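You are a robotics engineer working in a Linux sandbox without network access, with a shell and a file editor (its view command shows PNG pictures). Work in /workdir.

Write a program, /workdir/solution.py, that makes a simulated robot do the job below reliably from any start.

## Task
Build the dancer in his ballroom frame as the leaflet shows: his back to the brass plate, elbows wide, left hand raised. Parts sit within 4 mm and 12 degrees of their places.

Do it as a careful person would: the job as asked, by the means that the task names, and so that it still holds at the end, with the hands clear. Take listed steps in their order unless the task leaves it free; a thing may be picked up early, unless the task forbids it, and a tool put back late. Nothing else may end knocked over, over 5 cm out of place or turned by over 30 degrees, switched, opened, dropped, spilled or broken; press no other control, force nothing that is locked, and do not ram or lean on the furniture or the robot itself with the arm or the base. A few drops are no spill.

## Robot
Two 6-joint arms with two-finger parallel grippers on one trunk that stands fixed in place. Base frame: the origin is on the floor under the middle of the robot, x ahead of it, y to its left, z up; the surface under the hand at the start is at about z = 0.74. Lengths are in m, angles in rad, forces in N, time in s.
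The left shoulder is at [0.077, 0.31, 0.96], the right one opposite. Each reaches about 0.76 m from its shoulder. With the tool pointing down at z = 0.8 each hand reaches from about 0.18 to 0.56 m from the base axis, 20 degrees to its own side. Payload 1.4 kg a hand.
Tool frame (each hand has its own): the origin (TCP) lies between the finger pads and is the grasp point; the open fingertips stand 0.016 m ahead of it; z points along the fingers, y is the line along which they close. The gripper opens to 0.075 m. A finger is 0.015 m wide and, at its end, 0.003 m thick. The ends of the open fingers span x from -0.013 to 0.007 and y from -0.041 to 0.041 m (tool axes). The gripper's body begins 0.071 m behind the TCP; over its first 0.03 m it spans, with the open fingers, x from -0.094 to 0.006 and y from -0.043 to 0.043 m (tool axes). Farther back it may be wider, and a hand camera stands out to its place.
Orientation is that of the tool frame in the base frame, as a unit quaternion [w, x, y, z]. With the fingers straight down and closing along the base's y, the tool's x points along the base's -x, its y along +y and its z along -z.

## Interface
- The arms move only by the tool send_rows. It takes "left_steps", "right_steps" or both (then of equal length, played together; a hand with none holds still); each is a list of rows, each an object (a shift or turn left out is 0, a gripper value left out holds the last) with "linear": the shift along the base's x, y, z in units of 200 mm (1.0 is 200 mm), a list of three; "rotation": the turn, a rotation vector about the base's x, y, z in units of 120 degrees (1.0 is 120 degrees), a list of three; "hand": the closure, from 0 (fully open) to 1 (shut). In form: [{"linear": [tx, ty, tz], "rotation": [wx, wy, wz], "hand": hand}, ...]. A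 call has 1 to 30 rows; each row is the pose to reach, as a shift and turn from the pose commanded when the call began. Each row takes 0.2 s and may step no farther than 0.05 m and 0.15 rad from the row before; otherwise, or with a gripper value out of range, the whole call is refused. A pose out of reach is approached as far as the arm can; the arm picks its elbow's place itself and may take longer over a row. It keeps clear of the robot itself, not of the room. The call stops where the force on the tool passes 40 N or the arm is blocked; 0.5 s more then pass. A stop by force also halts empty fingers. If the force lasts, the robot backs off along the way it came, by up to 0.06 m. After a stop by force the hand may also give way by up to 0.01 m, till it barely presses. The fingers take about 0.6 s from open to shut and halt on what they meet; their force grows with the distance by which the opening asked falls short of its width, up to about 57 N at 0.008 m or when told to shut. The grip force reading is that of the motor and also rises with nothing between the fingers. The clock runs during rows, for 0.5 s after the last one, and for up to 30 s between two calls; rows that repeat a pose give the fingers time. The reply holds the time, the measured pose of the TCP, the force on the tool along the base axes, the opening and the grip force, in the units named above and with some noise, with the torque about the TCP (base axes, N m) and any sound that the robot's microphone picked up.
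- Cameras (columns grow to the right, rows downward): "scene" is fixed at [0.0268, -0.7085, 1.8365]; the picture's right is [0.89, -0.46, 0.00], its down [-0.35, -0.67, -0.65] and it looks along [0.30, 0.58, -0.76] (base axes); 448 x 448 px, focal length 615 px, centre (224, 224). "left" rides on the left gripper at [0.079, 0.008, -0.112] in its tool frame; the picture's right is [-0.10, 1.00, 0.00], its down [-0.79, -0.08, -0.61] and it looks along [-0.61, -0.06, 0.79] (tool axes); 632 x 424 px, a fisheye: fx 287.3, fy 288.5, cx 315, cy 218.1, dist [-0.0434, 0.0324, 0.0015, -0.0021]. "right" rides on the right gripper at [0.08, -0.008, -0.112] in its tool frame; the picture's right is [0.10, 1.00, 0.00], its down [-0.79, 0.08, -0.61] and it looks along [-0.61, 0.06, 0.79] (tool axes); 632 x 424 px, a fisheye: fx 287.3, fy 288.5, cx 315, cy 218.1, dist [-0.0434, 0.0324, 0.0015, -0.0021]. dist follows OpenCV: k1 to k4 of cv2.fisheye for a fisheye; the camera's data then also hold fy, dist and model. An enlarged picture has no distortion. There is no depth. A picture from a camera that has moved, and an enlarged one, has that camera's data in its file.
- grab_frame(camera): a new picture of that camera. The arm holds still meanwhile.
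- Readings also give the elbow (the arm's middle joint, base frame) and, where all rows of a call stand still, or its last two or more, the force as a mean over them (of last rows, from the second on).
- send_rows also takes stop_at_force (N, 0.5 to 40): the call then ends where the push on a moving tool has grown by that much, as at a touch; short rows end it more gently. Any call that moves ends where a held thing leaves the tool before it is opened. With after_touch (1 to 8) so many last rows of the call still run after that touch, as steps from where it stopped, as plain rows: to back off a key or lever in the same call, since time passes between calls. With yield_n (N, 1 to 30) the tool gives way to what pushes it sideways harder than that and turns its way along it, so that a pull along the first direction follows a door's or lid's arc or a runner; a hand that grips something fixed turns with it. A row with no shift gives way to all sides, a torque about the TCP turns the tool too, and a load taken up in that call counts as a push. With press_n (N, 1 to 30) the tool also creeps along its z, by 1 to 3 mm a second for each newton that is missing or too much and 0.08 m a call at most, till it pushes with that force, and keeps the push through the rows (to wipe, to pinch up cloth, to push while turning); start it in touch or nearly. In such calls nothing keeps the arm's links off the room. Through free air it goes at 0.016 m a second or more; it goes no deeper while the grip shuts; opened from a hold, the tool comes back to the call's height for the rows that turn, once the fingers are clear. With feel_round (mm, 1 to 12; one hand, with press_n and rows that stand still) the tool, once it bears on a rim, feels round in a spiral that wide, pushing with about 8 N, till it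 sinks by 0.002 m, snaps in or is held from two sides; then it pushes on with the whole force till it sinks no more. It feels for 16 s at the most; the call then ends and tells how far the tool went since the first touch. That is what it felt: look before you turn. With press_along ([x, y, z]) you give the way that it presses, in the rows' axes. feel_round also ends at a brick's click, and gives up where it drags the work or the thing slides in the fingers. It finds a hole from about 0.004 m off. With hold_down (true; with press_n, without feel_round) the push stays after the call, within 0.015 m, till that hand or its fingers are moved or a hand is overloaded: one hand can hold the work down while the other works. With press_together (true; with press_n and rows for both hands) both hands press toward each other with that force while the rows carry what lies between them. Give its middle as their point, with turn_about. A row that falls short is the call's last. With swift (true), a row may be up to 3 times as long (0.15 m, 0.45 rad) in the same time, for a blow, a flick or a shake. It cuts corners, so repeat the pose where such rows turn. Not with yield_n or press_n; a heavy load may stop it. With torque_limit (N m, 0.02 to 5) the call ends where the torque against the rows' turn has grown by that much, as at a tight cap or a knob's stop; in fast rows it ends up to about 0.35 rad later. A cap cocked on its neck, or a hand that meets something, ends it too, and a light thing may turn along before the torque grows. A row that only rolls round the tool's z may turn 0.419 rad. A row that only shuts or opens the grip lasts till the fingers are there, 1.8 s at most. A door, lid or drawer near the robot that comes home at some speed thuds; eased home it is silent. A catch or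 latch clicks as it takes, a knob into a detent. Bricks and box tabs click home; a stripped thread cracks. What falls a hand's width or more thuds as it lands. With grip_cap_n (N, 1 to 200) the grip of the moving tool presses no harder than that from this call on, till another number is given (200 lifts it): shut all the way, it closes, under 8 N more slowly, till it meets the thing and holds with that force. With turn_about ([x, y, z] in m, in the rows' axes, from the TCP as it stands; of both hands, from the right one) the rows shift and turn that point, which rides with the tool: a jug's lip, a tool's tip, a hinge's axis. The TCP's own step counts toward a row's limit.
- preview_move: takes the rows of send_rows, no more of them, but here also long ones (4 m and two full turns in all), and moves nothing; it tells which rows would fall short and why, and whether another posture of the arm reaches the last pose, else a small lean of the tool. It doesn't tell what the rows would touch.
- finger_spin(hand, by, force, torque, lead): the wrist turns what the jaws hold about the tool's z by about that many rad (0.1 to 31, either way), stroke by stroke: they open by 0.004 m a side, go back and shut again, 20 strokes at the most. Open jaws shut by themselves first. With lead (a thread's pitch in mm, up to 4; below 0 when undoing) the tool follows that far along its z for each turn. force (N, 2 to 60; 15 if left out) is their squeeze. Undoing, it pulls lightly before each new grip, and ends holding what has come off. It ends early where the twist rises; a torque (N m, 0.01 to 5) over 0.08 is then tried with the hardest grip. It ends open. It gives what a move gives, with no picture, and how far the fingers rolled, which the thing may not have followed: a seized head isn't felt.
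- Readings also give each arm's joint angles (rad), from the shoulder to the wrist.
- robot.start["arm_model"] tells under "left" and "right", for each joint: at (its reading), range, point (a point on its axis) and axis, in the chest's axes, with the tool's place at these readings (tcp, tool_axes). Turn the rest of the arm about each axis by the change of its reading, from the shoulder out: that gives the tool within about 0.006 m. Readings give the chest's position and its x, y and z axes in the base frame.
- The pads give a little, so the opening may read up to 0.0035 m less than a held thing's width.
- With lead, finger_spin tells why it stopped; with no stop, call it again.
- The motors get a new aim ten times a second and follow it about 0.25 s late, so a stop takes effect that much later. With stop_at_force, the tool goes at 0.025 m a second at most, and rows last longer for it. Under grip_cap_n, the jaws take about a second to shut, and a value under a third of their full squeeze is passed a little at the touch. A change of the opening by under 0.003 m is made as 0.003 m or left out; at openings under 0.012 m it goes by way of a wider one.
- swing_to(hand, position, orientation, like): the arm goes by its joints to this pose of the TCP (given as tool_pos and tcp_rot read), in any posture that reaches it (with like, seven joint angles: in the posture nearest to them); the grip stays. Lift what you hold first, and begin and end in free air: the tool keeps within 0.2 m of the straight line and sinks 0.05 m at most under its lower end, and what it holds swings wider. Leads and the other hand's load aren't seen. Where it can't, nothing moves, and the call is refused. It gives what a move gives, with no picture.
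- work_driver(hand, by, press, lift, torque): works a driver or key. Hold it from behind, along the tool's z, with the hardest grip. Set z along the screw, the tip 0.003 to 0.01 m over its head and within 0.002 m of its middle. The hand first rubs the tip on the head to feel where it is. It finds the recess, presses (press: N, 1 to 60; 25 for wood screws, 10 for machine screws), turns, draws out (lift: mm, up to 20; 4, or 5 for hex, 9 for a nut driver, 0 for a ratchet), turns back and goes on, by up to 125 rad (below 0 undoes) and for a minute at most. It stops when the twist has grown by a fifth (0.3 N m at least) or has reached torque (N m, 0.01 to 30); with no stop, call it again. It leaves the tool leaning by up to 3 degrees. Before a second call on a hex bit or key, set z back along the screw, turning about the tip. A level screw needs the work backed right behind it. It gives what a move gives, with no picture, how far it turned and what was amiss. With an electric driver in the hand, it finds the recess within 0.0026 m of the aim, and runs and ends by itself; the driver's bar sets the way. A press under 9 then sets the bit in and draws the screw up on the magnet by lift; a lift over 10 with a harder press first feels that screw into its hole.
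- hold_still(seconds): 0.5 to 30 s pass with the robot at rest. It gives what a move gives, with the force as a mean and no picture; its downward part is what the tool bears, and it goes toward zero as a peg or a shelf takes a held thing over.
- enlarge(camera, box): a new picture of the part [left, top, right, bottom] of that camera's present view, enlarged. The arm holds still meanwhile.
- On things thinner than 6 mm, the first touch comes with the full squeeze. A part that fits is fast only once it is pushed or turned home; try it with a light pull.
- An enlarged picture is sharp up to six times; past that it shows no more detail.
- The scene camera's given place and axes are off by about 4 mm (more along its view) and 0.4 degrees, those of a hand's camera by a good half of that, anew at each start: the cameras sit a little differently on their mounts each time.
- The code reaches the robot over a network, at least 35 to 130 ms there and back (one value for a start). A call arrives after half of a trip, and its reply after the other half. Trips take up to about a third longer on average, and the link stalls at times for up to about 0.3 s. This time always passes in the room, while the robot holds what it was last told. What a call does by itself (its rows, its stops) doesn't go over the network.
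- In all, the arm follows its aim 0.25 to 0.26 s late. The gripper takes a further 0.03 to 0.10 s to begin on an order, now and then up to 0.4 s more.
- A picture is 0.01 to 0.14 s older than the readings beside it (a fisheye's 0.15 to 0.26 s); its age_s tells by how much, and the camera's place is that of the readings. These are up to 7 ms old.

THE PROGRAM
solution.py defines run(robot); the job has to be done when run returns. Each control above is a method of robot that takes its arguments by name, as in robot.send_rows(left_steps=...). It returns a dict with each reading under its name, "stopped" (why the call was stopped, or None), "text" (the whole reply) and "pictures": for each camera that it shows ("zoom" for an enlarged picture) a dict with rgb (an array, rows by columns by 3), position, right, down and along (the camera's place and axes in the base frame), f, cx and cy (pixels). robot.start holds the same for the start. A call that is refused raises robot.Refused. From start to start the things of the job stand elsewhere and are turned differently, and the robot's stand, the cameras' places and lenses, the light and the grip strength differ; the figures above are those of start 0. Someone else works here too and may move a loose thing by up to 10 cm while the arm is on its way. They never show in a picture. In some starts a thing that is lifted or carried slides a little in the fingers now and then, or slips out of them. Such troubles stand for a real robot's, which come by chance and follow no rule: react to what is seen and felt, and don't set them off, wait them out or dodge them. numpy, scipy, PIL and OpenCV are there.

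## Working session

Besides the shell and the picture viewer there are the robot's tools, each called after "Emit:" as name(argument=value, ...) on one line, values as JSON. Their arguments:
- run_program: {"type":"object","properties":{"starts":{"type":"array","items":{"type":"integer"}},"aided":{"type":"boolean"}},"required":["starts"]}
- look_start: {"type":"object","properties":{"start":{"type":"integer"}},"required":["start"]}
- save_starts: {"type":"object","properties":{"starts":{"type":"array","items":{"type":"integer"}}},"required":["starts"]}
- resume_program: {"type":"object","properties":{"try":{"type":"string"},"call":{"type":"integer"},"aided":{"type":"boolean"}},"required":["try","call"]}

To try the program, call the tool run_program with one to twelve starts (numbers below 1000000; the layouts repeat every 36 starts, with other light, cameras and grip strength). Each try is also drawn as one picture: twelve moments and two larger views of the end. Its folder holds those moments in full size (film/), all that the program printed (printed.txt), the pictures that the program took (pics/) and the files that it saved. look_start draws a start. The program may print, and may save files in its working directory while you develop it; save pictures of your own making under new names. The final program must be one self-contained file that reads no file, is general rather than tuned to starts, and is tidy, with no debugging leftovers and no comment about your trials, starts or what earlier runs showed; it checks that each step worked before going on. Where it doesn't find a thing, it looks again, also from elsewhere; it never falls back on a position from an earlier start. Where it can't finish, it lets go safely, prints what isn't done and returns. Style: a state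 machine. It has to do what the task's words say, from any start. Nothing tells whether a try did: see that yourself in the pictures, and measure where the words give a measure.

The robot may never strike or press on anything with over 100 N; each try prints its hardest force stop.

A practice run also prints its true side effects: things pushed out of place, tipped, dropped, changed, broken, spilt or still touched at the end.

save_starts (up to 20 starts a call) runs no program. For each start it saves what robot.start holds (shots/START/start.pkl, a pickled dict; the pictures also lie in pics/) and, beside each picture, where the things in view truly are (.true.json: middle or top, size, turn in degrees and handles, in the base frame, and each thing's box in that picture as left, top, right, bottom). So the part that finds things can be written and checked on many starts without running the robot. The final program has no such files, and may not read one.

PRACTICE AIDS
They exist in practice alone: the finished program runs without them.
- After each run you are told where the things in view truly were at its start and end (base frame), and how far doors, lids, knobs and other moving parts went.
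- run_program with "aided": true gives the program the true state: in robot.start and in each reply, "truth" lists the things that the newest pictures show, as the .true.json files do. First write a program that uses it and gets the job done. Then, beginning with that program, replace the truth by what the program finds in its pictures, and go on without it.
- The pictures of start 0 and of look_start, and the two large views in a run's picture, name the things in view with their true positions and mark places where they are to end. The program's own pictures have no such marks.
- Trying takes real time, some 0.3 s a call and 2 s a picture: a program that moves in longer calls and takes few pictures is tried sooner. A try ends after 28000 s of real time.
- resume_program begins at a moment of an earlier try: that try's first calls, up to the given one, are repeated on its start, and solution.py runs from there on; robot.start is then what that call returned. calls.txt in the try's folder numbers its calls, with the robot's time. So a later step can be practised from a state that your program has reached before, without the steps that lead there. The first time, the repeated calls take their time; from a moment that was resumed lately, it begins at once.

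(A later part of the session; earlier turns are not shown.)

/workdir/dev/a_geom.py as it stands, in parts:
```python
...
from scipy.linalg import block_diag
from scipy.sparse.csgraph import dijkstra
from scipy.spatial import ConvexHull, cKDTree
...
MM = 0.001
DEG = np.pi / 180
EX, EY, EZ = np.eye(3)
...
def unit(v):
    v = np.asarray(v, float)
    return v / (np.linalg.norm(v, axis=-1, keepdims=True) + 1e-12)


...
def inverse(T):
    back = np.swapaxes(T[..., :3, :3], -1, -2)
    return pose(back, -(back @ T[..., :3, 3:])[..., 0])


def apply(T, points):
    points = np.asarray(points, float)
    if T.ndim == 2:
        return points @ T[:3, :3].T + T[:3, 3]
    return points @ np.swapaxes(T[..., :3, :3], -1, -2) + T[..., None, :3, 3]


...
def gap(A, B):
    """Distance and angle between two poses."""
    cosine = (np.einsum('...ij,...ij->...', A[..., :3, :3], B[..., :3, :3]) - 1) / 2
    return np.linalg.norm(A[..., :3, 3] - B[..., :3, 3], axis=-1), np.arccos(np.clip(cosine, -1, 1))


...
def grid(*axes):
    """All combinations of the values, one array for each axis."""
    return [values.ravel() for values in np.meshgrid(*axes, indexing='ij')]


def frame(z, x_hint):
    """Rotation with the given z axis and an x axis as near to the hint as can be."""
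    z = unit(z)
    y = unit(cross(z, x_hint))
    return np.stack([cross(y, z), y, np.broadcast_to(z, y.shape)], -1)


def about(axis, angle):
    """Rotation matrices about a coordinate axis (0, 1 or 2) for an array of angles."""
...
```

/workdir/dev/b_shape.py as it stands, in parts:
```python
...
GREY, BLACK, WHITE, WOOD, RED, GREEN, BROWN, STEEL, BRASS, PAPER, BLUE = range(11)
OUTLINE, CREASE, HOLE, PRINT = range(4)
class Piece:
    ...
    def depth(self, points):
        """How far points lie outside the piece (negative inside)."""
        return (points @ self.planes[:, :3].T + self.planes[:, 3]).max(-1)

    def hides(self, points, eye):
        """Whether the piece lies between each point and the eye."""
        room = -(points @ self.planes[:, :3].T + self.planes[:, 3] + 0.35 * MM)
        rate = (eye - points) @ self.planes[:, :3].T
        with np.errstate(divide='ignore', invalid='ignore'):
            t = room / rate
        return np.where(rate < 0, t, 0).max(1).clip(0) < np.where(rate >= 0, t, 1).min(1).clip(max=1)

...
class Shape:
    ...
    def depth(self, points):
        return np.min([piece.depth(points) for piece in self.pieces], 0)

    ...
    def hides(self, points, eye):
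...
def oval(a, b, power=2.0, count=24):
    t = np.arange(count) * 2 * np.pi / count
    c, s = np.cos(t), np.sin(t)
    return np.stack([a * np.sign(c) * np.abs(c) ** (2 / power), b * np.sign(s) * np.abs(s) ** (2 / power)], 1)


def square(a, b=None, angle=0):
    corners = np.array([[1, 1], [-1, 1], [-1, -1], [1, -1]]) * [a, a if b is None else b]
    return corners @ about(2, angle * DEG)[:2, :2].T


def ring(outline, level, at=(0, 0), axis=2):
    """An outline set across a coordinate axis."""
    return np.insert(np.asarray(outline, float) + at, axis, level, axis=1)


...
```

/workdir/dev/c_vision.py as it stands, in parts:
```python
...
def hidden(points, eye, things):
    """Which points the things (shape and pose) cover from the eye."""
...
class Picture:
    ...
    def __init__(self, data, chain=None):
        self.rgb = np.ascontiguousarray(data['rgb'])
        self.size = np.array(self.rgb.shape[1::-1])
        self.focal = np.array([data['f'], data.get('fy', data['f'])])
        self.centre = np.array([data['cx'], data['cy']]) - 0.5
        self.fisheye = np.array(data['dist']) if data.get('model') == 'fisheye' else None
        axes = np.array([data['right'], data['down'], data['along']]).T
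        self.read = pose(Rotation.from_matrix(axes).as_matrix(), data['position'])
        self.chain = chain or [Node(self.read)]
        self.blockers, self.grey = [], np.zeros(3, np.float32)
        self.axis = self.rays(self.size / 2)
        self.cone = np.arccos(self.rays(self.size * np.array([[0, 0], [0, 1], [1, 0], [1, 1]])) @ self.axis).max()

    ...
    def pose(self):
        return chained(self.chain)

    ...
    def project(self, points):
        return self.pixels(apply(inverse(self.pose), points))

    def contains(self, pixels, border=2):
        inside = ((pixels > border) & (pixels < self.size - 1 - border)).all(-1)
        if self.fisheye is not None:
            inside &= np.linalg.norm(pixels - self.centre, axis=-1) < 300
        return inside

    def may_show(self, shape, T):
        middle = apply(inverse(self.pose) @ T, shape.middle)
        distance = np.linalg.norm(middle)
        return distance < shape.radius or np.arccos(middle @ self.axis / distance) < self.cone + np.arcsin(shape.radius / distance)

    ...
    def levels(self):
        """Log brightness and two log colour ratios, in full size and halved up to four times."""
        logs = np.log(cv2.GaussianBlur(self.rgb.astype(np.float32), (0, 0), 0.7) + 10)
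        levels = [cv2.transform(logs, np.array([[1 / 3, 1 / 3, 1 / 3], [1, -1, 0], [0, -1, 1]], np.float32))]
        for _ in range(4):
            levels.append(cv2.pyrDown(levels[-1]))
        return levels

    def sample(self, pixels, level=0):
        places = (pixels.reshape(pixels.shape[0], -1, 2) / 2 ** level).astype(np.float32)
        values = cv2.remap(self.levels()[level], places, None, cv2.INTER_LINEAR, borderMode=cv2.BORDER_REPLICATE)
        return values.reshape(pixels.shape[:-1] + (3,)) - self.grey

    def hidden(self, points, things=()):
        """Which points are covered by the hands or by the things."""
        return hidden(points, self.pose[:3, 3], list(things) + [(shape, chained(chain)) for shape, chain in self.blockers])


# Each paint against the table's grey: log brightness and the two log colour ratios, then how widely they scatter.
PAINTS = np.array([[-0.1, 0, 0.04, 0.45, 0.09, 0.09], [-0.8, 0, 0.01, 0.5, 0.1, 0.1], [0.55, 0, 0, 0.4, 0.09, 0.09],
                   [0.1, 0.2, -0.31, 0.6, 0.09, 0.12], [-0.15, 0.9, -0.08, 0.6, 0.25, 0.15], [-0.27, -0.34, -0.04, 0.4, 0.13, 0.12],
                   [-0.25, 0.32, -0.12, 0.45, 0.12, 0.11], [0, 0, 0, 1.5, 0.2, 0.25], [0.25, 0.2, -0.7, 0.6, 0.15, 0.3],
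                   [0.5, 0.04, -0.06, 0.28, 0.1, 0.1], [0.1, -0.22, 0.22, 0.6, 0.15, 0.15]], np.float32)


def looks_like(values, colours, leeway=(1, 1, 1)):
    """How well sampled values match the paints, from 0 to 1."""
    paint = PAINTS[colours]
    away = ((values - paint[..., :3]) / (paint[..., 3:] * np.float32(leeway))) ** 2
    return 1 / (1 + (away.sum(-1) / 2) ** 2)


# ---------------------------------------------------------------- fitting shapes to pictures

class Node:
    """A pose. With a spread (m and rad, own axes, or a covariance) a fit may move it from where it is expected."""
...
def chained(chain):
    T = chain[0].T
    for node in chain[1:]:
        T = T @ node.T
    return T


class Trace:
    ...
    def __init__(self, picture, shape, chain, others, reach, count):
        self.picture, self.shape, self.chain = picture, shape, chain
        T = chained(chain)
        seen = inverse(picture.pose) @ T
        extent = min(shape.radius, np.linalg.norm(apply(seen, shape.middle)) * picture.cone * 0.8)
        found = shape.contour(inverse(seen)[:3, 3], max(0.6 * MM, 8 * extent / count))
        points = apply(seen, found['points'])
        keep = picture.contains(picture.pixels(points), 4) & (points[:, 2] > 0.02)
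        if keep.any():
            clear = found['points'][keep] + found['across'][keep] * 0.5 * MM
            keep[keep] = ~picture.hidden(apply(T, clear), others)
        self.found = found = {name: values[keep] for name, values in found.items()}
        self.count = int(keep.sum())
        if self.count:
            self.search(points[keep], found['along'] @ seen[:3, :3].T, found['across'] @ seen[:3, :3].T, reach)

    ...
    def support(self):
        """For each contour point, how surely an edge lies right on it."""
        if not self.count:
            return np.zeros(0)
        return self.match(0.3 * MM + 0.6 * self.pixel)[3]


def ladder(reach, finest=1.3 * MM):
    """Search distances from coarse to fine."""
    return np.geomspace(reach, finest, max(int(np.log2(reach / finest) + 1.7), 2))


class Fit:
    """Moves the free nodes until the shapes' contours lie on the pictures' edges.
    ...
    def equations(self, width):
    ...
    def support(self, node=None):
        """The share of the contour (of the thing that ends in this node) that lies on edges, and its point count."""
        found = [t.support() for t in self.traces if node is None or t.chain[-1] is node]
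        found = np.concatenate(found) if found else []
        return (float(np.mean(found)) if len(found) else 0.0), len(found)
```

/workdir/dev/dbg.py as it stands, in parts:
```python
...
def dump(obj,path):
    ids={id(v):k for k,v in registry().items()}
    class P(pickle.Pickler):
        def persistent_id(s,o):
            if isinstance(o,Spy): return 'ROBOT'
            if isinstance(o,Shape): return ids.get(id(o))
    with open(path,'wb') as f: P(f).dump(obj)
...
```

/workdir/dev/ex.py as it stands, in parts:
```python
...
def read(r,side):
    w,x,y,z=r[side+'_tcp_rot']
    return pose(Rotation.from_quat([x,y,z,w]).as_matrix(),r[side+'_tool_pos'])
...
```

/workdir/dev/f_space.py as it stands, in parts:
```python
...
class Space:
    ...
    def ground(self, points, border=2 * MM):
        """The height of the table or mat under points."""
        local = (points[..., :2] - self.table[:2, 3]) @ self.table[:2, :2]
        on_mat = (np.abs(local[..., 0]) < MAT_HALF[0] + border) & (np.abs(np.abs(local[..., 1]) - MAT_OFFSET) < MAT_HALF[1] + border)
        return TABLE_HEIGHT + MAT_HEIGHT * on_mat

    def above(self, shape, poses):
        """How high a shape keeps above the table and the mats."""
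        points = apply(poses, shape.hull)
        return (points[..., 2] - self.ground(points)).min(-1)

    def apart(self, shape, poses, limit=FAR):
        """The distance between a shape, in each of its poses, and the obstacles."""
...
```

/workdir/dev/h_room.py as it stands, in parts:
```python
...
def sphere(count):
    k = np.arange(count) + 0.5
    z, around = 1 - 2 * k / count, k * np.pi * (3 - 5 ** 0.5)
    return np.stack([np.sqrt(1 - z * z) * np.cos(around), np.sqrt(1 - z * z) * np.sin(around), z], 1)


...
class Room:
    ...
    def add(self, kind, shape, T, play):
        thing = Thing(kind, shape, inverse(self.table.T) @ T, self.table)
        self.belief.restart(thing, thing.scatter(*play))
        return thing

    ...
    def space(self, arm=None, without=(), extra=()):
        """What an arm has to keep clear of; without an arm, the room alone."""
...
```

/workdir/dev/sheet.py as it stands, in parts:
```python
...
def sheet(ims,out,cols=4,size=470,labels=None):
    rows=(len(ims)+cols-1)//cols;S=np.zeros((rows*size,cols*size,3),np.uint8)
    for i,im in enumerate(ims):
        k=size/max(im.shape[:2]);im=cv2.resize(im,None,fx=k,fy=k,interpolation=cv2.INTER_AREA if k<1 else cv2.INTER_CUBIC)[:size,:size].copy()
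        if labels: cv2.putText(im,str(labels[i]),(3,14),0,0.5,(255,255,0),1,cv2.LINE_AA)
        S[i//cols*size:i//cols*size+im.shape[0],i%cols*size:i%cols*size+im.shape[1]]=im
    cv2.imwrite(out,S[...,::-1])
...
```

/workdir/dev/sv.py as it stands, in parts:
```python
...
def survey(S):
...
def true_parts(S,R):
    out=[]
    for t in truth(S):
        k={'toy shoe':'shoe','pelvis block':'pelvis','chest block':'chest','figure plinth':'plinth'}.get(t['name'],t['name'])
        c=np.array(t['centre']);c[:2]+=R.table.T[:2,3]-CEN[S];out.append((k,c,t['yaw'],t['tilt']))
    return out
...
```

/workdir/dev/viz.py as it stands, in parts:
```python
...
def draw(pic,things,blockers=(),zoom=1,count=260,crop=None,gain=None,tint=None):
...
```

View /workdir/pics/t.png

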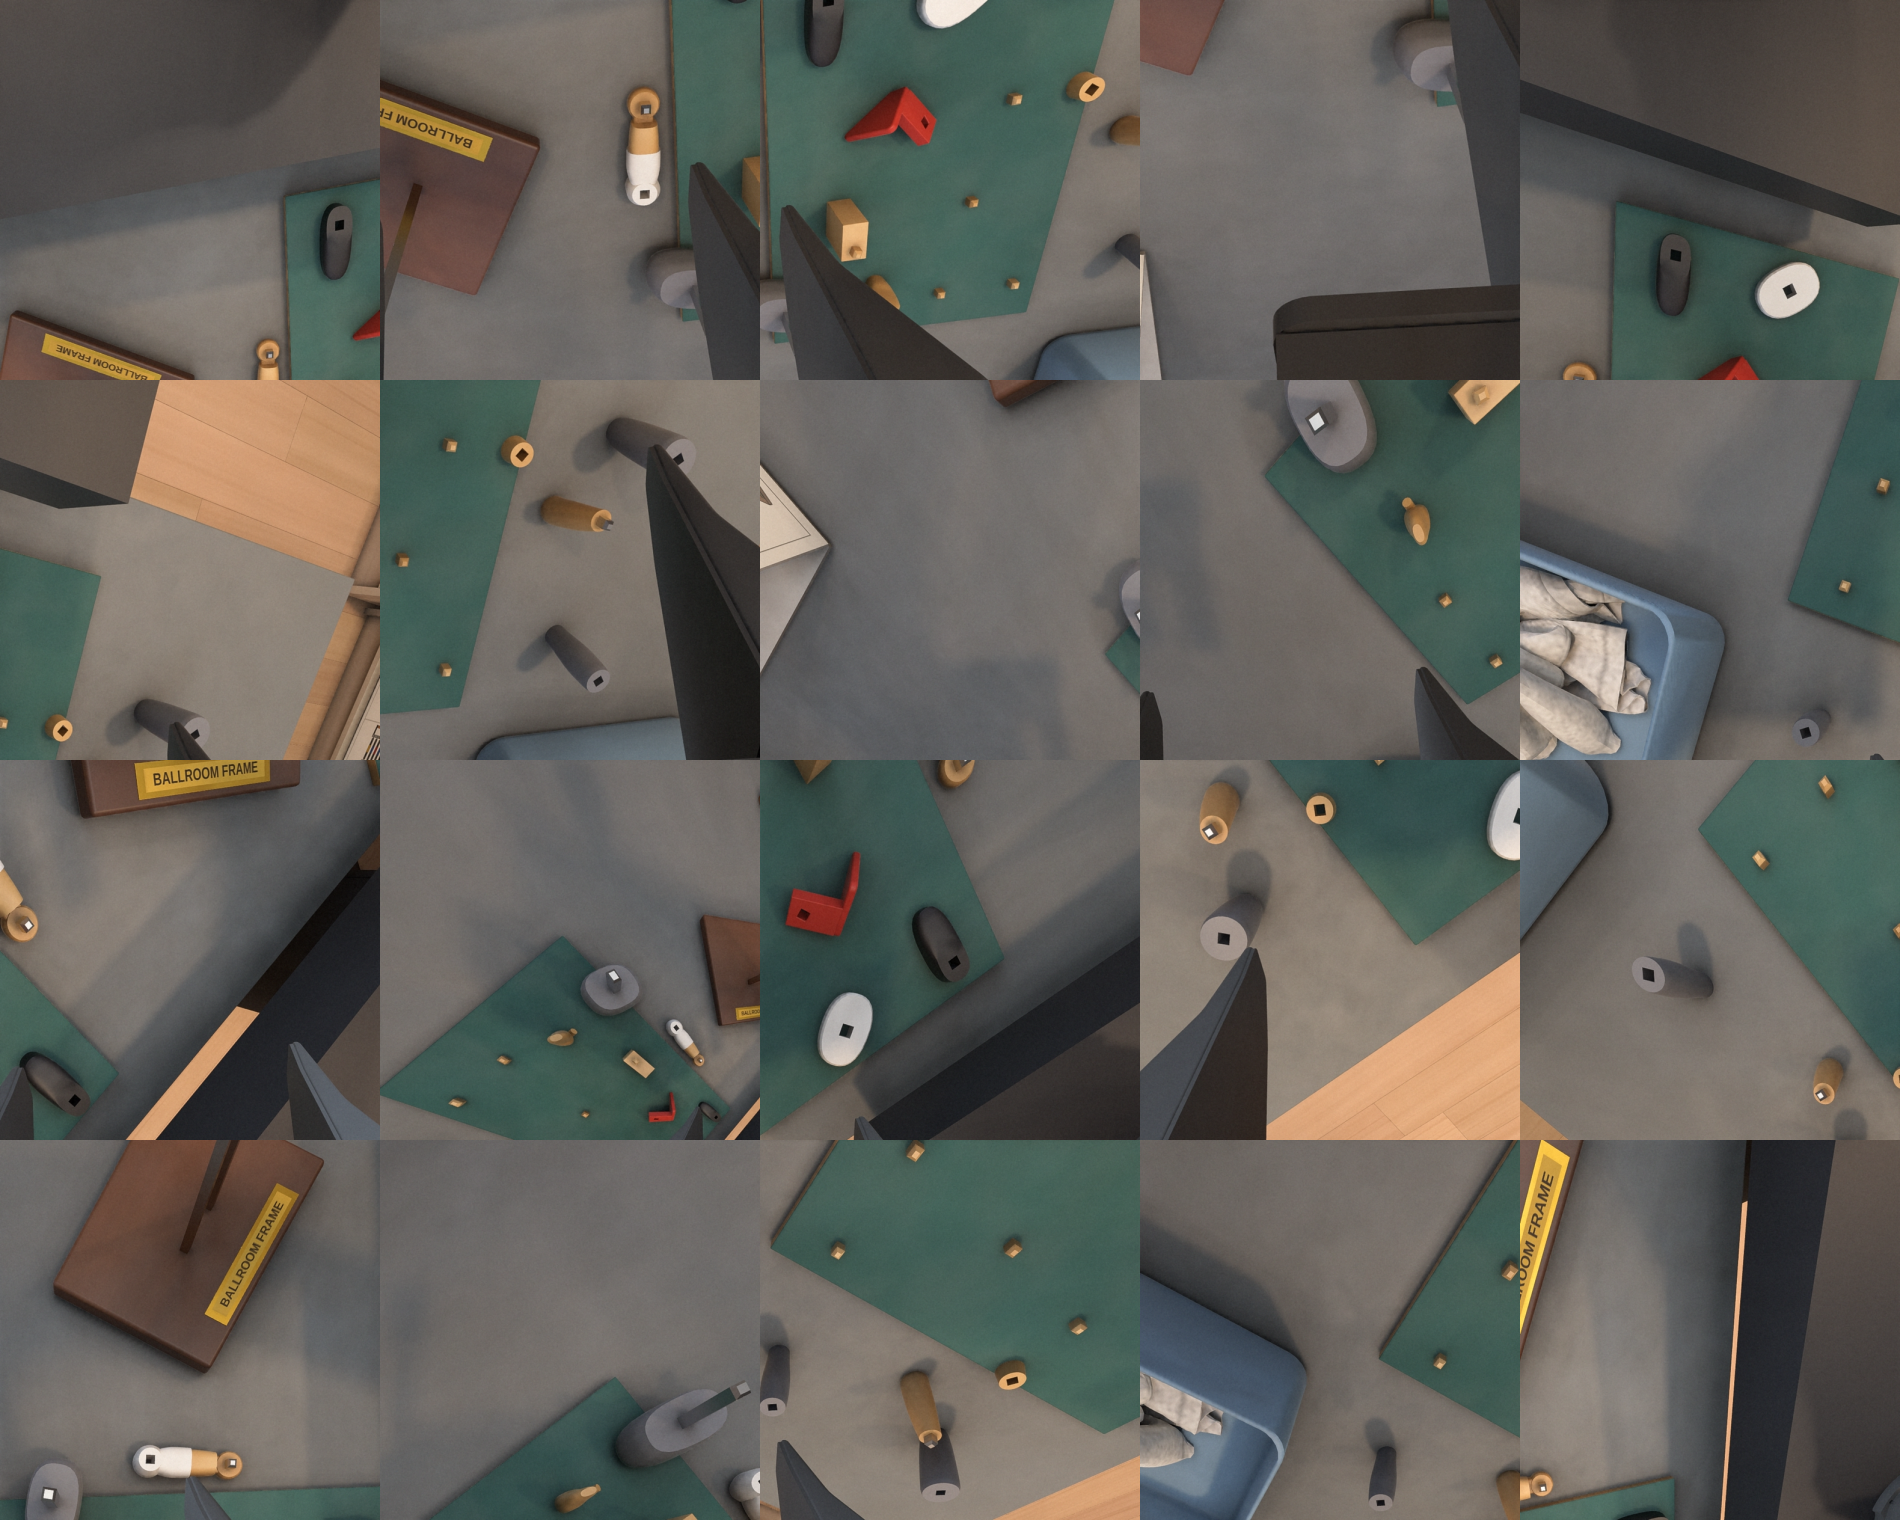

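```bash
cd /workdir/dev; python - <<'E'
import re
s=open('c_vision.py').read()
s=s.replace("[-0.25, 0.32, -0.12, 0.45, 0.12, 0.11], [0, 0, 0, 1.5, 0.2, 0.25], [0.25, 0.2, -0.7, 0.6, 0.15, 0.3],\n                   [0.5, 0.04, -0.06, 0.28, 0.1, 0.1]","[-0.28, 0.3, -0.13, 0.45, 0.11, 0.1], [0, 0, 0, 1.5, 0.2, 0.25], [0.1, 0.2, -0.7, 0.6, 0.15, 0.25],\n                   [0.5, 0.03, -0.05, 0.28, 0.1, 0.1]")
open('c_vision.py','w').write(s)
E
cat > i_match.py <<'E'
from h_room import *


# ---------------------------------------------------------------- finding shapes in pictures

def scan(pictures, poses, points, paints, weights):
    """How well probe points show their paints in each pose; a negative weight asks for another paint."""
    probes, score = apply(poses, points), np.zeros(len(poses))
    for picture in pictures:
        pixels = picture.project(probes)
        match = looks_like(picture.sample(pixels, 1), paints) - 0.4
        score += (match * picture.open_at(pixels)) @ weights
    return score


def flat_poses(base, xs, ys, yaws=(0,)):
    x, y, yaw = grid(xs, ys, yaws)
    return base @ pose(about(2, yaw), np.stack([x, y, 0 * x], 1))


def sharp_edges(values, floor):
    """How surely each pixel lies on a sharp edge, and twice the angle of that edge's normal."""
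    gx, gy = (cv2.Sobel(values, -1, *order, scale=0.25) * np.float32([1, 1.3, 1.3]) for order in ((1, 0), (0, 1)))
    xx, yy, xy = (gx * gx).sum(-1), (gy * gy).sum(-1), (gx * gy).sum(-1)
    strength = np.sqrt(xx + yy)
    sharp = strength - 0.7 * cv2.blur(strength, (7, 7)) - 0.3 * cv2.erode(strength, np.ones((5, 5)))
    sharp = np.square(sharp.clip(0))
    return sharp / (sharp + floor ** 2), np.arctan2(2 * xy, xx - yy)


PART_PAINTS = np.array([GREY, BLACK, WHITE, WOOD, RED])
WAYS = sphere(150)
CELLS, BINS, EDGE_POINTS, FACE_POINTS = 14, 8, 56, 24


def evidence(pictures, points):
    """For each paint of the parts, how much the pictures tell of an unknown thing at the points."""
    total, count = np.zeros((len(points), len(PART_PAINTS))), np.full(len(points), 0.6)
    for picture in pictures:
        pixels = picture.project(points)
        seen = np.flatnonzero(picture.open_at(pixels))
        if len(seen):
            level = int(picture.fisheye is None)
            values = picture.levels()[level] - picture.grey
            free = cv2.resize(picture.unexplained.astype(np.uint8), values.shape[1::-1], interpolation=cv2.INTER_NEAREST)
            distance = cv2.distanceTransform((sharp_edges(values, 0.03)[0] * free < 0.5).astype(np.uint8), cv2.DIST_L2, 3)
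            column, row = (pixels[seen] / 2 ** level).astype(int).T
            scale = picture.scale(apply(inverse(picture.pose), points[seen]))
            weight = (scale / 2000).clip(0.2, 1)
            near = np.exp(-(distance[row, column] * 2 ** level / scale / (7 * MM)) ** 2)
            total[seen] += looks_like(values[row, column, None], PART_PAINTS) * (near * weight)[:, None]
            count[seen] += weight
    return total / count[:, None]


def even(count, wanted):
    return np.linspace(0, max(count - 1, 0), wanted).round().astype(int)


@functools.cache
def sketches(shape):
    """From each of the ways: points of the contour and of the faces, the contour's normals, the faces' paints, weights."""
    skin, normals, paints = shape.skin(shape.radius / 8)
    found = []
    for way in WAYS:
        eye = shape.middle + 0.35 * way
        contour = shape.contour(eye, shape.radius / CELLS)
        facing = np.flatnonzero((normals @ way > 0.4) & ~shape.hides(skin, eye) & (paints <= RED))
        facing = facing if len(facing) else np.flatnonzero(paints <= RED)
        edge, face = even(len(contour['points']), EDGE_POINTS), facing[even(len(facing), FACE_POINTS)]
        weights = np.where(contour['kinds'][edge] == CREASE, 0.5, 1) * len(contour['points']) / EDGE_POINTS
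        found.append((np.concatenate([contour['points'][edge], skin[face]]) - shape.middle, contour['across'][edge],
                      paints[face], np.append(weights, np.full(FACE_POINTS, 0.5 * weights.sum() / FACE_POINTS))))
    return [np.array(column, np.float32) for column in zip(*found)]


@functools.cache
def rests(shape):
    """The directions (own axes) that can point up when the shape lies on a table, and how steady it is then."""
    cloud = np.random.default_rng(0).uniform(-1, 1, (6000, 3)) * shape.half + shape.middle
    centre = cloud[shape.depth(cloud) < 0].mean(0)
    hull, ups = ConvexHull(shape.hull), sphere(3000)
    ups = np.concatenate([-hull.equations[:, :3], ups])
    heights = -((shape.hull - centre) @ ups.T).min(0)
    found = []
    for k in np.argsort(heights[:len(hull.equations)]):
        angles = np.arccos((ups @ ups[k]).clip(-1, 1))
        if heights[k] <= heights[angles < 6 * DEG].min() + 0.1 * MM and all(ups[k] @ up < np.cos(12 * DEG) for up in found):
            found.append(ups[k])
    return np.array(found)


@functools.cache
def attitudes(shape):
    """Rotations that cover all the ways in which a shape may lie, and a bonus for the steady ones."""
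    steady, others = rests(shape), sphere(130)
    ups = np.concatenate([steady, others[(others @ steady.T).max(1) < np.cos(9 * DEG)]])
    level = np.swapaxes(frame(ups, [0.8, 0.5, 0.33]), 1, 2)
    rotations = about(2, np.arange(28) * 2 * np.pi / 28) @ level[:, None]
    return rotations.reshape(-1, 3, 3).astype(np.float32), np.repeat(np.arange(len(ups)) < len(steady), 28)


def patch(picture, centre, axes, cell, half):
    """Maps of edges by direction and of paints, across the view around a point. They are positive where they agree."""
    steps = (np.arange(4 * half + 2) - 2 * half - 0.5) * cell / 2
    pixels = picture.project(centre + steps[None, :, None] * axes[:, 0] + steps[:, None, None] * axes[:, 1])
    stride = np.linalg.norm(pixels[2 * half, 2 * half] - pixels[2 * half, 2 * half + 1])
    values = picture.sample(pixels, int(np.clip(np.log2(stride) + 0.3, 0, 4)))
    worth, angle = sharp_edges(values, 0.03 * min(stride, 1) ** 0.5)
    edges = worth[..., None] * (0.5 + 0.5 * np.cos(angle[..., None] - np.arange(BINS, dtype=np.float32) * 2 * np.pi / BINS)) ** 3
    edges = cv2.GaussianBlur(cv2.dilate(edges, np.ones((3, 3))), (0, 0), 1.3)
    maps = np.dstack([edges * 1.3 - 0.35, looks_like(values[:, :, None], PART_PAINTS) - 0.55]) * picture.open_at(pixels)[..., None]
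    return cv2.resize(maps.astype(np.float32), (2 * half + 1, 2 * half + 1), interpolation=cv2.INTER_AREA)


def guesses(shape, pictures, spot, space, lifts, count):
    """The best rough poses, with their scores, of a shape that lies near a spot."""
    rotations, steady = attitudes(shape)
    points, across, paints, weights = sketches(shape)
    cell = shape.radius / CELLS
    low = -(rotations[:, 2] @ (shape.hull - shape.middle).T).min(1)
    floor = np.append(spot[:2], space.ground(spot + square(0.4 * shape.radius) @ np.eye(2, 3)).min())
    centre = floor + np.median(low) * EZ
    reach = np.arange(-6, 6.1, 1.2) * cell
    offsets = np.stack(grid(reach, reach, lifts), 1)
    total = np.zeros((len(rotations), len(offsets)), np.float32)
    for picture in pictures:
        way = unit(picture.pose[:3, 3] - centre)
        axes = frame(-way, [0.3, 0.9, 0.1]).astype(np.float32)
        k = ((way @ rotations) @ WAYS.T).argmax(1)
        flat = np.swapaxes(rotations, 1, 2) @ axes[:, :2]
        cells = np.rint((points[k] @ flat + ((low - np.median(low))[:, None] * axes[2, :2])[:, None]) / cell).astype(np.int32)
        normals = across[k] @ flat
        bins = np.rint(np.arctan2(normals[..., 1], normals[..., 0]) * BINS / np.pi).astype(np.int32) % BINS
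        shifts, which = np.unique(np.rint(offsets @ axes[:, :2] / cell).astype(int), axis=0, return_inverse=True)
        inner = int(np.abs(cells).max())
        side, half = 2 * inner + 1, inner + int(np.abs(shifts).max())
        maps = patch(picture, centre, axes, cell, half)
        windows = np.stack([maps[y:y + side, x:x + side].ravel() for x, y in shifts + half - inner], 1)
        index = ((cells[..., 1] + inner) * side + cells[..., 0] + inner) * maps.shape[2] \
            + np.hstack([bins, BINS + paints[k].astype(np.int32)])
        templates = csr_matrix((weights[k].ravel(), index.ravel(), np.arange(len(k) + 1) * index.shape[1]), (len(k), len(windows)))
        total += (templates @ windows)[:, which.ravel()]
    best = total.argmax(1)
    scores = total[np.arange(len(best)), best] * (1 + 0.08 * steady) * cell / MM / len(pictures)
    poses = pose(rotations, floor + offsets[best] + low[:, None] * EZ) @ pose(position=-shape.middle)
    found = []
    for _ in range(count):
        k = scores.argmax()
        found.append((scores[k], poses[k]))
        scores[gap(poses, poses[k])[1] < 35 * DEG] = -np.inf
    return found
E
python - <<'E'
s=open('/workdir/dev/a_geom.py').read()
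s=s.replace("from scipy.sparse.csgraph","from scipy.sparse import csr_matrix\nfrom scipy.sparse.csgraph")
open('/workdir/dev/a_geom.py','w').write(s)
s=open('/workdir/dev/c_vision.py').read()
s=s.replace('''for shape, chain in self.blockers])


# Each''','''for shape, chain in self.blockers])

    def explain(self, things, height):
        """Notes which pixels show nothing but the bare table or mats, as far as the things (shape and pose) tell."""
        camera = self.pose
        column, row = np.meshgrid(*[np.arange(1.5, n, 4) for n in self.size])
        rays = self.rays(np.stack([column, row], -1)).reshape(-1, 3) @ camera[:3, :3].T
        points = camera[:3, 3] + rays * ((height - camera[2, 3]) / rays[:, 2:].clip(max=-0.05))
        free = (rays[:, 2] < -0.05) & ~self.hidden(points, things)
        self.open = ndimage.binary_erosion(free.reshape(row.shape), border_value=1)
        self.unexplained = self.open

    def open_at(self, pixels):
        column, row = np.moveaxis((pixels.clip(0, self.size - 3) / 4).astype(int), -1, 0)
        return self.contains(pixels) & self.open[row, column]


# Each''')
open('/workdir/dev/c_vision.py','w').write(s)
E
python -c "
import sys;print(sys.version)
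from i_match import *
np.set_printoptions(precision=2,suppress=True,linewidth=200)
for k,s in SHAPES.items():
    t=time.time();r=rests(s);sketches(s);print(k,len(r),len(attitudes(s)[0]),round(time.time()-t,2),r[:4].round(2).tolist())
"
```

```text
3.13.15 (main, Aug  5 2026, 12:25:43) [GCC 15.3.0]
shoe 12 3668 0.1 [[-0.0, 0.0, 1.0], [0.0, -0.0, -1.0], [-1.0, 0.03, -0.06], [-0.96, -0.02, -0.29]]
shin 22 3780 0.07 [[-0.89, -0.45, 0.07], [-0.98, -0.16, 0.07], [-0.71, -0.71, 0.07], [-0.98, 0.16, 0.07]]
thigh 22 3752 0.08 [[-0.89, -0.45, 0.06], [-0.99, -0.16, 0.06], [-0.71, -0.71, 0.06], [-0.99, 0.16, 0.06]]
pelvis 12 3780 0.11 [[0.0, -0.0, 1.0], [0.04, -1.0, -0.06], [0.04, 1.0, -0.06], [0.03, -0.88, 0.48]]
waist ring 13 3668 0.1 [[-0.0, 0.0, 1.0], [0.0, -0.0, -1.0], [-0.05, -1.0, -0.0], [-0.05, 1.0, -0.0]]
chest 7 3696 0.2 [[0.03, -1.0, -0.05], [0.08, 1.0, 0.0], [0.0, 0.0, 1.0], [0.91, -0.08, 0.41]]
left scapula 12 3696 0.07 [[-0.0, -0.0, -1.0], [0.72, -0.08, 0.69], [0.0, 1.0, -0.0], [0.93, -0.03, 0.38]]
right scapula 10 3752 0.07 [[0.0, -0.0, -1.0], [-0.72, -0.08, 0.69], [0.0, 1.0, -0.0], [-0.93, -0.03, 0.38]]
upper arm 12 3724 0.12 [[0.0, -0.0, 1.0], [0.0, -0.0, -1.0], [-0.03, -0.99, -0.1], [-0.03, 0.99, -0.1]]
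raised forearm 21 3724 0.07 [[-0.88, -0.45, 0.16], [-0.7, -0.7, 0.12], [-0.97, -0.15, 0.19], [-0.97, 0.15, 0.19]]
level forearm 16 3696 0.12 [[0.0, -0.0, 1.0], [-0.0, -0.0, -1.0], [-0.09, -0.88, -0.46], [-0.09, 0.88, -0.46]]
raised hand 15 3752 0.09 [[0.99, 0.07, -0.15], [-0.99, 0.07, -0.15], [0.94, -0.32, -0.12], [-0.94, -0.32, -0.12]]
level hand 22 3780 0.1 [[-0.18, -0.98, 0.0], [-0.18, 0.98, -0.0], [-0.15, -0.96, 0.24], [-0.15, 0.96, 0.24]]
neck ring 22 3780 0.07 [[-0.0, -0.0, 1.0], [0.0, 0.0, -1.0], [-0.89, -0.45, -0.08], [-0.7, -0.7, -0.08]]
head 50 3920 0.18 [[-0.99, -0.14, 0.11], [-0.91, -0.4, 0.09], [0.99, -0.14, 0.11], [-0.96, 0.13, 0.24]]
```

```bash
cd /workdir/dev; python - <<'E'
s=open('c_vision.py').read()
s=s.replace('''        found = shape.contour(inverse(seen)[:3, 3], max(0.6 * MM, 8 * extent / count))
''','''        self.spacing = max(0.6 * MM, 8 * extent / count)
        found = shape.contour(inverse(seen)[:3, 3], self.spacing)
''')
s=s.replace('''    def explain(self, things, height):
        """Notes which pixels show nothing but the bare table or mats, as far as the things (shape and pose) tell."""
        camera = self.pose
        column, row = np.meshgrid(*[np.arange(1.5, n, 4) for n in self.size])
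        rays = self.rays(np.stack([column, row], -1)).reshape(-1, 3) @ camera[:3, :3].T
        points = camera[:3, 3] + rays * ((height - camera[2, 3]) / rays[:, 2:].clip(max=-0.05))
        free = (rays[:, 2] < -0.05) & ~self.hidden(points, things)
        self.open = ndimage.binary_erosion(free.reshape(row.shape), border_value=1)
        self.unexplained = self.open

    def open_at(self, pixels):
        column, row = np.moveaxis((pixels.clip(0, self.size - 3) / 4).astype(int), -1, 0)
        return self.contains(pixels) & self.open[row, column]
''','''    def explain(self, things, height):
        """Notes which pixels are left open by the hands and by the things, and gives where they meet a level."""
        camera = self.pose
        column, row = np.meshgrid(*[np.arange(1.5, n, 4) for n in self.size])
        rays = self.rays(np.stack([column, row], -1)) @ camera[:3, :3].T
        points = camera[:3, 3] + rays * ((height - camera[2, 3]) / rays[..., 2:].clip(max=-0.05))
        covered = self.hidden(points.reshape(-1, 3), things).reshape(row.shape)
        self.open = ndimage.binary_erosion((rays[..., 2] < -0.05) & ~covered, border_value=1)
        return points

    def open_at(self, pixels):
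        column, row = np.moveaxis((pixels.clip(0, self.size - 5) / 4).astype(int), -1, 0)
        return self.contains(pixels) & self.open[row, column]
''')
s=s.replace("        self.blockers, self.grey = [], np.zeros(3, np.float32)\n","        self.blockers, self.grey = [], np.zeros(3, np.float32)\n        self.open = self.bare = None\n")
open('c_vision.py','w').write(s)
s=open('i_match.py').read()
s=s.replace("picture.unexplained","picture.bare")
s+='''

class Match:
    """A shape fitted to pictures from a rough pose. Its score (mm) is the length of contour that they bear out."""

    def __init__(self, shape, T, pictures, blockers, space, play=1.0):
        self.shape, self.pictures, self.blockers = shape, pictures, blockers
        centred = Node(T @ pose(position=shape.middle), np.array([0.2 * shape.radius, 0.25]) * play)
        chain = [centred, Node(pose(position=-shape.middle))]
        views = [(picture, [(shape, chain)], blockers) for picture in pictures]
        fit = Fit(views, ladder(max(0.2 * shape.radius * play, 2 * MM)), 110)
        self.T = chained(chain)
        shown = [trace for trace in fit.traces if trace.count > 8]
        self.score = self.share = 0.0
        if shown:
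            supports = np.concatenate([trace.support() for trace in shown])
            weights = np.concatenate([np.where(t.found['kinds'] == CREASE, 0.5, 1) * t.spacing / MM for t in shown])
            self.share = float(supports @ weights / weights.sum())
            self.paint = np.mean([self.painted(trace.picture) for trace in shown])
            self.hover = min(space.above(shape, self.T), max(space.apart(shape, self.T[None])[0], -FAR))
            self.score = (self.share - 0.3 + 0.4 * (self.paint - 0.7) - 25 * max(abs(self.hover) - 3 * MM, 0)) \\
                * weights.sum() / len(pictures)

    def painted(self, picture):
        """How well the faces show their paints."""
        points, normals, paints = self.shape.skin(self.shape.radius / 8)
        eye = apply(inverse(self.T), picture.pose[:3, 3])
        facing = (np.sum(normals * unit(eye - points), 1) > 0.4) & ~self.shape.hides(points, eye)
        pixels = picture.project(apply(self.T, points[facing]))
        seen = picture.open_at(pixels)
        return looks_like(picture.sample(pixels[seen][None])[0], paints[facing][seen], (1.3, 1.2, 1.2)).mean() if seen.any() else 0.7
'''
open('i_match.py','w').write(s)
E
cat > j_find.py <<'E'
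from i_match import *


# ---------------------------------------------------------------- finding the things of the job

KIT = ['shoe', 'shoe', 'shin', 'shin', 'thigh', 'thigh', 'pelvis', 'waist ring', 'waist ring', 'chest', 'left scapula',
       'right scapula', 'upper arm', 'upper arm', 'raised forearm', 'level forearm', 'raised hand', 'level hand', 'neck ring', 'head']
PLAY = (1.5 * MM, 1.5 * MM, 0.05, 0.05)


def variants(kind):
    """Moves, in a part's own axes, after which it looks much the same."""
    shape = SHAPES[kind]
    yaws, flips = {'shin': ((0, 30, 60), 1), 'thigh': ((0, 30, 60), 1), 'neck ring': ((0, 30, 60), 1),
                   'pelvis': ((0,), 0), 'waist ring': ((0,), 0), 'left scapula': ((0,), 0), 'right scapula': ((0,), 0),
                   'chest': ((0, 180), 0), 'raised hand': ((0, 180), 0)}.get(kind, ((0, 180), 1))
    return [pose(about(2, yaw * DEG) @ about(0, flip * np.pi), shape.middle) @ pose(position=-shape.middle)
            for flip in range(flips + 1) for yaw in yaws]


class Finder:
    """Finds the table, the plinth, the leaflet and the parts."""

    def __init__(self, room):
        self.room = room

    def explain(self, pictures, without=()):
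        """Masks what is known already."""
        room = self.room
        for picture in pictures:
            things = [(t.shape, t.pose) for t in room.things
                      if t.kind != 'mat' and t not in without and picture.may_show(t.shape, t.pose)]
            local = apply(inverse(room.table.T), picture.explain(things, TABLE_HEIGHT + MAT_HEIGHT / 2))[..., :2]
            to_mat = (np.abs(np.abs(local) - [0, MAT_OFFSET]) - MAT_HALF).max(-1)
            on_table = ((local > TABLE_LOW + 0.01) & (local < TABLE_HIGH - 0.01)).all(-1)
            picture.bare = picture.open & on_table & (np.abs(to_mat) > 6 * MM)

    def best_of(self, kind, shape, pictures, poses, reach):
        """Fits a large thing from several rough poses; gives the best fit's support and pose."""
        blockers = [(t.shape, t.chain) for t in self.room.things if t.kind not in ('mat', kind)]
        found = []
        for T in poses:
            node = Node(T, [0.02, 0.02, 0.002, 0.004, 0.004, 0.15])
            fit = Fit([(picture, [(shape, [node])], blockers) for picture in pictures if picture.may_show(shape, T)], ladder(reach))
            share, count = fit.support()
            found.append((share * min(count / 100, 1), node.T))
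        return max(found, key=lambda item: item[0])

    def find_plinth(self, pictures):
        """The plinth's pose, from its brown top and its brass plate, or None."""
        self.explain(pictures, [self.room.plinth])
        x, y = grid(np.linspace(-96, 96, 13), np.linspace(-78, 78, 11))
        plate = np.linspace(-45, 45, 8)
        points = np.stack([np.append(x, plate), np.append(y, 0 * plate - 49), np.full(len(x) + 8, 16)], 1) * MM
        inside = (np.abs(x) < 70) & (np.abs(y) < 55)
        outside = (np.abs(x) > 90) | (np.abs(y) > 70)
        paints, weights = np.repeat([BROWN, BRASS], [len(x), 8]), np.append(inside - 0.7 * outside, np.full(8, 4))
        poses = flat_poses(self.room.table.T, np.arange(-0.17, 0.2, 0.015), np.arange(-0.17, 0.18, 0.015))
        core = np.linalg.norm(points[:, :2], axis=1) < 0.06
        start = poses[scan(pictures, poses, points[core], BROWN, np.ones(core.sum())).argmax()]
        near = np.arange(-0.04, 0.041, 0.01)
        poses = flat_poses(start, near, near, np.arange(40) * 9 * DEG)
        share, T = self.best_of('plinth', PLINTH, pictures, poses[np.argsort(-scan(pictures, poses, points, paints, weights))[:3]], 0.015)
        plate_seen = scan(pictures, T[None], points[-8:], BRASS, np.ones(8))[0]
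        return T if share > 0.4 and plate_seen > 1 else None

    def find_leaflet(self, pictures):
        """The leaflet's pose, from the white rim of its board, or None."""
        self.explain(pictures, [self.room.leaflet])
        up, across = np.linspace(8, 290, 12), np.linspace(-200, 200, 16)
        rims = [(np.concatenate([up, up, 0 * across + inset]), np.concatenate([0 * up + 212 - inset, 0 * up - 212 + inset, across]))
                for inset in (8, -12)]
        along, y = np.concatenate(rims, 1)
        points = np.stack([along * 0.5, y, along * 0.866], 1) * MM
        poses = flat_poses(self.room.table.T, np.arange(0.14, 0.35, 0.01), np.arange(-0.34, -0.18, 0.01), np.arange(-18, 19, 3) * DEG)
        scores = scan(pictures, poses, points, PAPER, np.repeat([1, -0.6], len(y) // 2))
        share, T = self.best_of('leaflet', LEAFLET, pictures, poses[np.argsort(-scores)[:4]], 0.02)
        return T if share > 0.35 else None

    def spots(self, pictures, kinds, low, high):
        """For each kind, the places between two corners (table axes) where such a part is likeliest."""
        room, cell = self.room, 3 * MM
        axes = [np.arange(a, b, cell) for a, b in zip(low, high)]
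        ground = flat_poses(room.table.T, *axes)[:, :3, 3]
        ground[:, 2] = room.space().ground(ground, 0)
        levels = np.array([6, 16, 30, 50]) * MM
        volume = evidence(pictures, (ground + levels[:, None, None] * EZ).reshape(-1, 3)).reshape(4, len(axes[0]), len(axes[1]), -1)
        found = {}
        for kind in set(kinds):
            shape = SHAPES[kind]
            own = np.isin(PART_PAINTS, [piece.colour for piece in shape.pieces if piece.radius > 0.3 * shape.radius])
            layers = volume[..., own].sum(-1)
            plan = ndimage.gaussian_filter(layers[0] + layers[1] + 0.5 * layers[2] + 0.3 * layers[3], shape.radius / 4 / cell)
            peaks = np.flatnonzero((plan == ndimage.maximum_filter(plan, int(shape.radius / cell / 2) * 2 + 1)) & (plan > 0.12))
            rivals = sum(SHAPES[other].pieces[0].colour == shape.pieces[0].colour for other in kinds)
            found[kind] = ground[peaks[np.argsort(-plan.ravel()[peaks])[:rivals + 3]]]
        return found

    def clearest(self, pictures, spot, radius, count=4):
        """The pictures that show a place best, from differing sides."""
        points = spot + np.concatenate([ring(oval(radius, radius, count=8), z) for z in (0.004, radius)]) * [0.7, 0.7, 1]
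        ways = unit(np.array([picture.pose[:3, 3] for picture in pictures]) - spot)
        worth = np.array([picture.open_at(picture.project(points)).mean() ** 2
                          * min(picture.scale(apply(inverse(picture.pose), spot)) / 2000, 1) for picture in pictures])
        chosen = []
        while len(chosen) < count and worth.max() > 0.08:
            k = worth.argmax()
            chosen.append(pictures[k])
            worth *= (np.arccos((ways @ ways[k]).clip(-1, 1)) / 0.3).clip(0.1, 1)
            worth[k] = 0
        return chosen

    def search(self, pictures, kinds, low, high):
        """Looks for parts of these kinds between two corners; adds those that it finds to the room, and gives them."""
        room, kinds, found = self.room, list(kinds), []
        for attempt in range(4):
            self.explain(pictures)
            space = room.space()
            blockers = [(t.shape, t.chain) for t in room.things if t.kind != 'mat']
            matches = []
            for kind, spots in self.spots(pictures, kinds, low, high).items():
                shape, rough = SHAPES[kind], []
                for spot in spots:
                    chosen = self.clearest(pictures, spot, shape.radius)
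                    lifts = np.arange(0, 9 if attempt < 2 else 50, 4) * MM
                    rough += [(*guess, chosen) for guess in guesses(shape, chosen, spot, space, lifts, 4)] if chosen else []
                rough.sort(key=lambda guess: -guess[0])
                matches += [(kind, Match(shape, T, chosen, blockers, space)) for _, T, chosen in rough[:6 + 2 * attempt]]
            new = []
            for kind, match in sorted(matches, key=lambda item: -item[1].score):
                if kind in kinds and match.share > 0.45 and match.score > 0 and not any(overlap(match.shape, match.T, t) for t in new):
                    match = self.polish(kind, match, space)
                    new.append(room.add(kind, match.shape, match.T, PLAY))
                    new[-1].match = match
                    kinds.remove(kind)
            room.parts += new
            found += new
            if not kinds:
                break
        return found

    def polish(self, kind, match, space):
        """Tries the poses that look much like a match."""
        tried = [Match(match.shape, match.T @ move, match.pictures, match.blockers, space, 0.6) for move in variants(kind)]
        return max(tried + [match], key=lambda m: m.score)


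def overlap(shape, T, thing):
    """Whether a shape in a pose takes up the room of a thing."""
    points = apply(inverse(thing.pose) @ T, shape.skin(shape.radius / 8)[0])
    back = apply(inverse(T) @ thing.pose, thing.shape.skin(thing.shape.radius / 8)[0])
    return max((thing.shape.distance(points) < 1 * MM).mean(), (shape.distance(back) < 1 * MM).mean()) > 0.08
E
cat > t1.py <<'E'
import os
os.environ['OMP_NUM_THREADS']=os.environ['OPENBLAS_NUM_THREADS']='1'
from sv import *
from j_find import *
LEFT=['shoe','waist ring','pelvis','left scapula','upper arm','raised forearm','raised hand','neck ring','shin','thigh']
RIGHT=['shoe','waist ring','chest','right scapula','upper arm','level forearm','level hand','head','shin','thigh']
for S in map(int,sys.argv[1:]):
    R,store=survey(S);F=Finder(R);t=time.time()
    fr=[p for p,h,j in store if j is None]
    T=F.find_plinth([p for p,h,j in store if j is None and h=='right'][1:7]);R.plinth=R.add('plinth',PLINTH,T,(.001,.0003,.002,.01))
    T=F.find_leaflet([p for p,h,j in store if j is None and h=='right'][:8]);R.leaflet=R.add('leaflet',LEAFLET,T,(.003,.001,.01,.01))
    print(S,'plinth',R.plinth.T[:3,3]*1000,'leaflet',R.leaflet.T[:3,3]*1000,round(time.time()-t))
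    for side,kinds,lo,hi in (('left',LEFT,(-.2,0),(.28,.52)),('right',RIGHT,(-.2,-.52),(.28,0))):
        F.search([p for p,h,j in store if h==side],kinds,lo,hi)
    tp=true_parts(S,R);ims=[];lab=[]
    for p in R.parts:
        m=p.match;d=min([np.linalg.norm(c-p.middle) for k,c,_,_ in tp if k==p.kind]+[9])
        print(f'  {p.kind:15s} sc {m.score:5.0f} sh {m.share:.2f} paint {m.paint:.2f} hov {m.hover*1000:5.1f} n {len(m.pictures)} d {d*1000:5.0f} up {p.pose[2,:3]}')
        ims.append(draw(m.pictures[0],[(p.shape,p.chain)],crop=apply(p.pose,p.shape.hull),count=120));lab.append(p.kind)
        del p.match
    print(len(R.parts),round(time.time()-t));sheet(ims,f'/workdir/pics/f{S}.png',7,270,lab);dbg.dump(R,f'/workdir/runs/012_start{S}/room.pkl')
E
python t1.py 1
```

```text
1 plinth [  3.13 -32.86   3.52] leaflet [ 238.33 -270.27   -1.07] 2
  upper arm       sc   189 sh 0.72 paint 0.91 hov   1.4 n 4 d     7 up [0.02 0.01 1.  ]
  left scapula    sc   142 sh 0.81 paint 0.89 hov   1.2 n 4 d    12 up [ 0.71 -0.08  0.7 ]
  pelvis          sc   138 sh 0.79 paint 0.92 hov   0.1 n 4 d     9 up [0.01 0.   1.  ]
  waist ring      sc   136 sh 0.84 paint 0.90 hov   2.2 n 4 d    14 up [-0.    0.02  1.  ]
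  shin            sc   107 sh 0.86 paint 0.87 hov   0.2 n 4 d  9000 up [-0.02 -0.    1.  ]
  shoe            sc   102 sh 0.78 paint 0.78 hov   0.8 n 4 d    11 up [-0.03 -0.02  1.  ]
  thigh           sc    92 sh 0.74 paint 0.86 hov   0.9 n 4 d  9000 up [0.01 0.   1.  ]
  raised forearm  sc    77 sh 0.76 paint 0.88 hov   0.9 n 4 d    19 up [-0.  0.  1.]
  neck ring       sc    68 sh 0.87 paint 0.82 hov  -0.3 n 4 d    16 up [-0.   -0.01  1.  ]
  raised hand     sc    53 sh 0.84 paint 0.82 hov   0.1 n 4 d    12 up [-0. -0.  1.]
  chest           sc   316 sh 0.80 paint 0.94 hov  -0.7 n 4 d    10 up [-0.01 -0.99  0.14]
  level forearm   sc   189 sh 0.80 paint 0.89 hov   1.5 n 4 d     3 up [ 0.02 -0.02  1.  ]
  waist ring      sc   162 sh 0.89 paint 0.94 hov   1.3 n 4 d     4 up [-0.    0.02 -1.  ]
  upper arm       sc   154 sh 0.76 paint 0.85 hov   0.1 n 4 d     4 up [-0.  0.  1.]
  head            sc   143 sh 0.80 paint 0.93 hov  -2.4 n 4 d  9000 up [-0.01  0.02  1.  ]
  level hand      sc   113 sh 0.76 paint 0.92 hov  -1.5 n 4 d     4 up [ 0.65 -0.01  0.76]
  right scapula   sc   111 sh 0.77 paint 0.91 hov  -3.1 n 4 d     6 up [ 0.01 -0.02  1.  ]
  shoe            sc    95 sh 0.80 paint 0.83 hov   0.7 n 4 d     5 up [-0.07 -0.04  1.  ]
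  thigh           sc    58 sh 0.57 paint 0.92 hov   0.4 n 4 d  9000 up [ 0.04  0.92 -0.39]
  shin            sc    47 sh 0.58 paint 0.98 hov  -7.0 n 4 d  9000 up [0.59 0.81 0.03]
20 32
```

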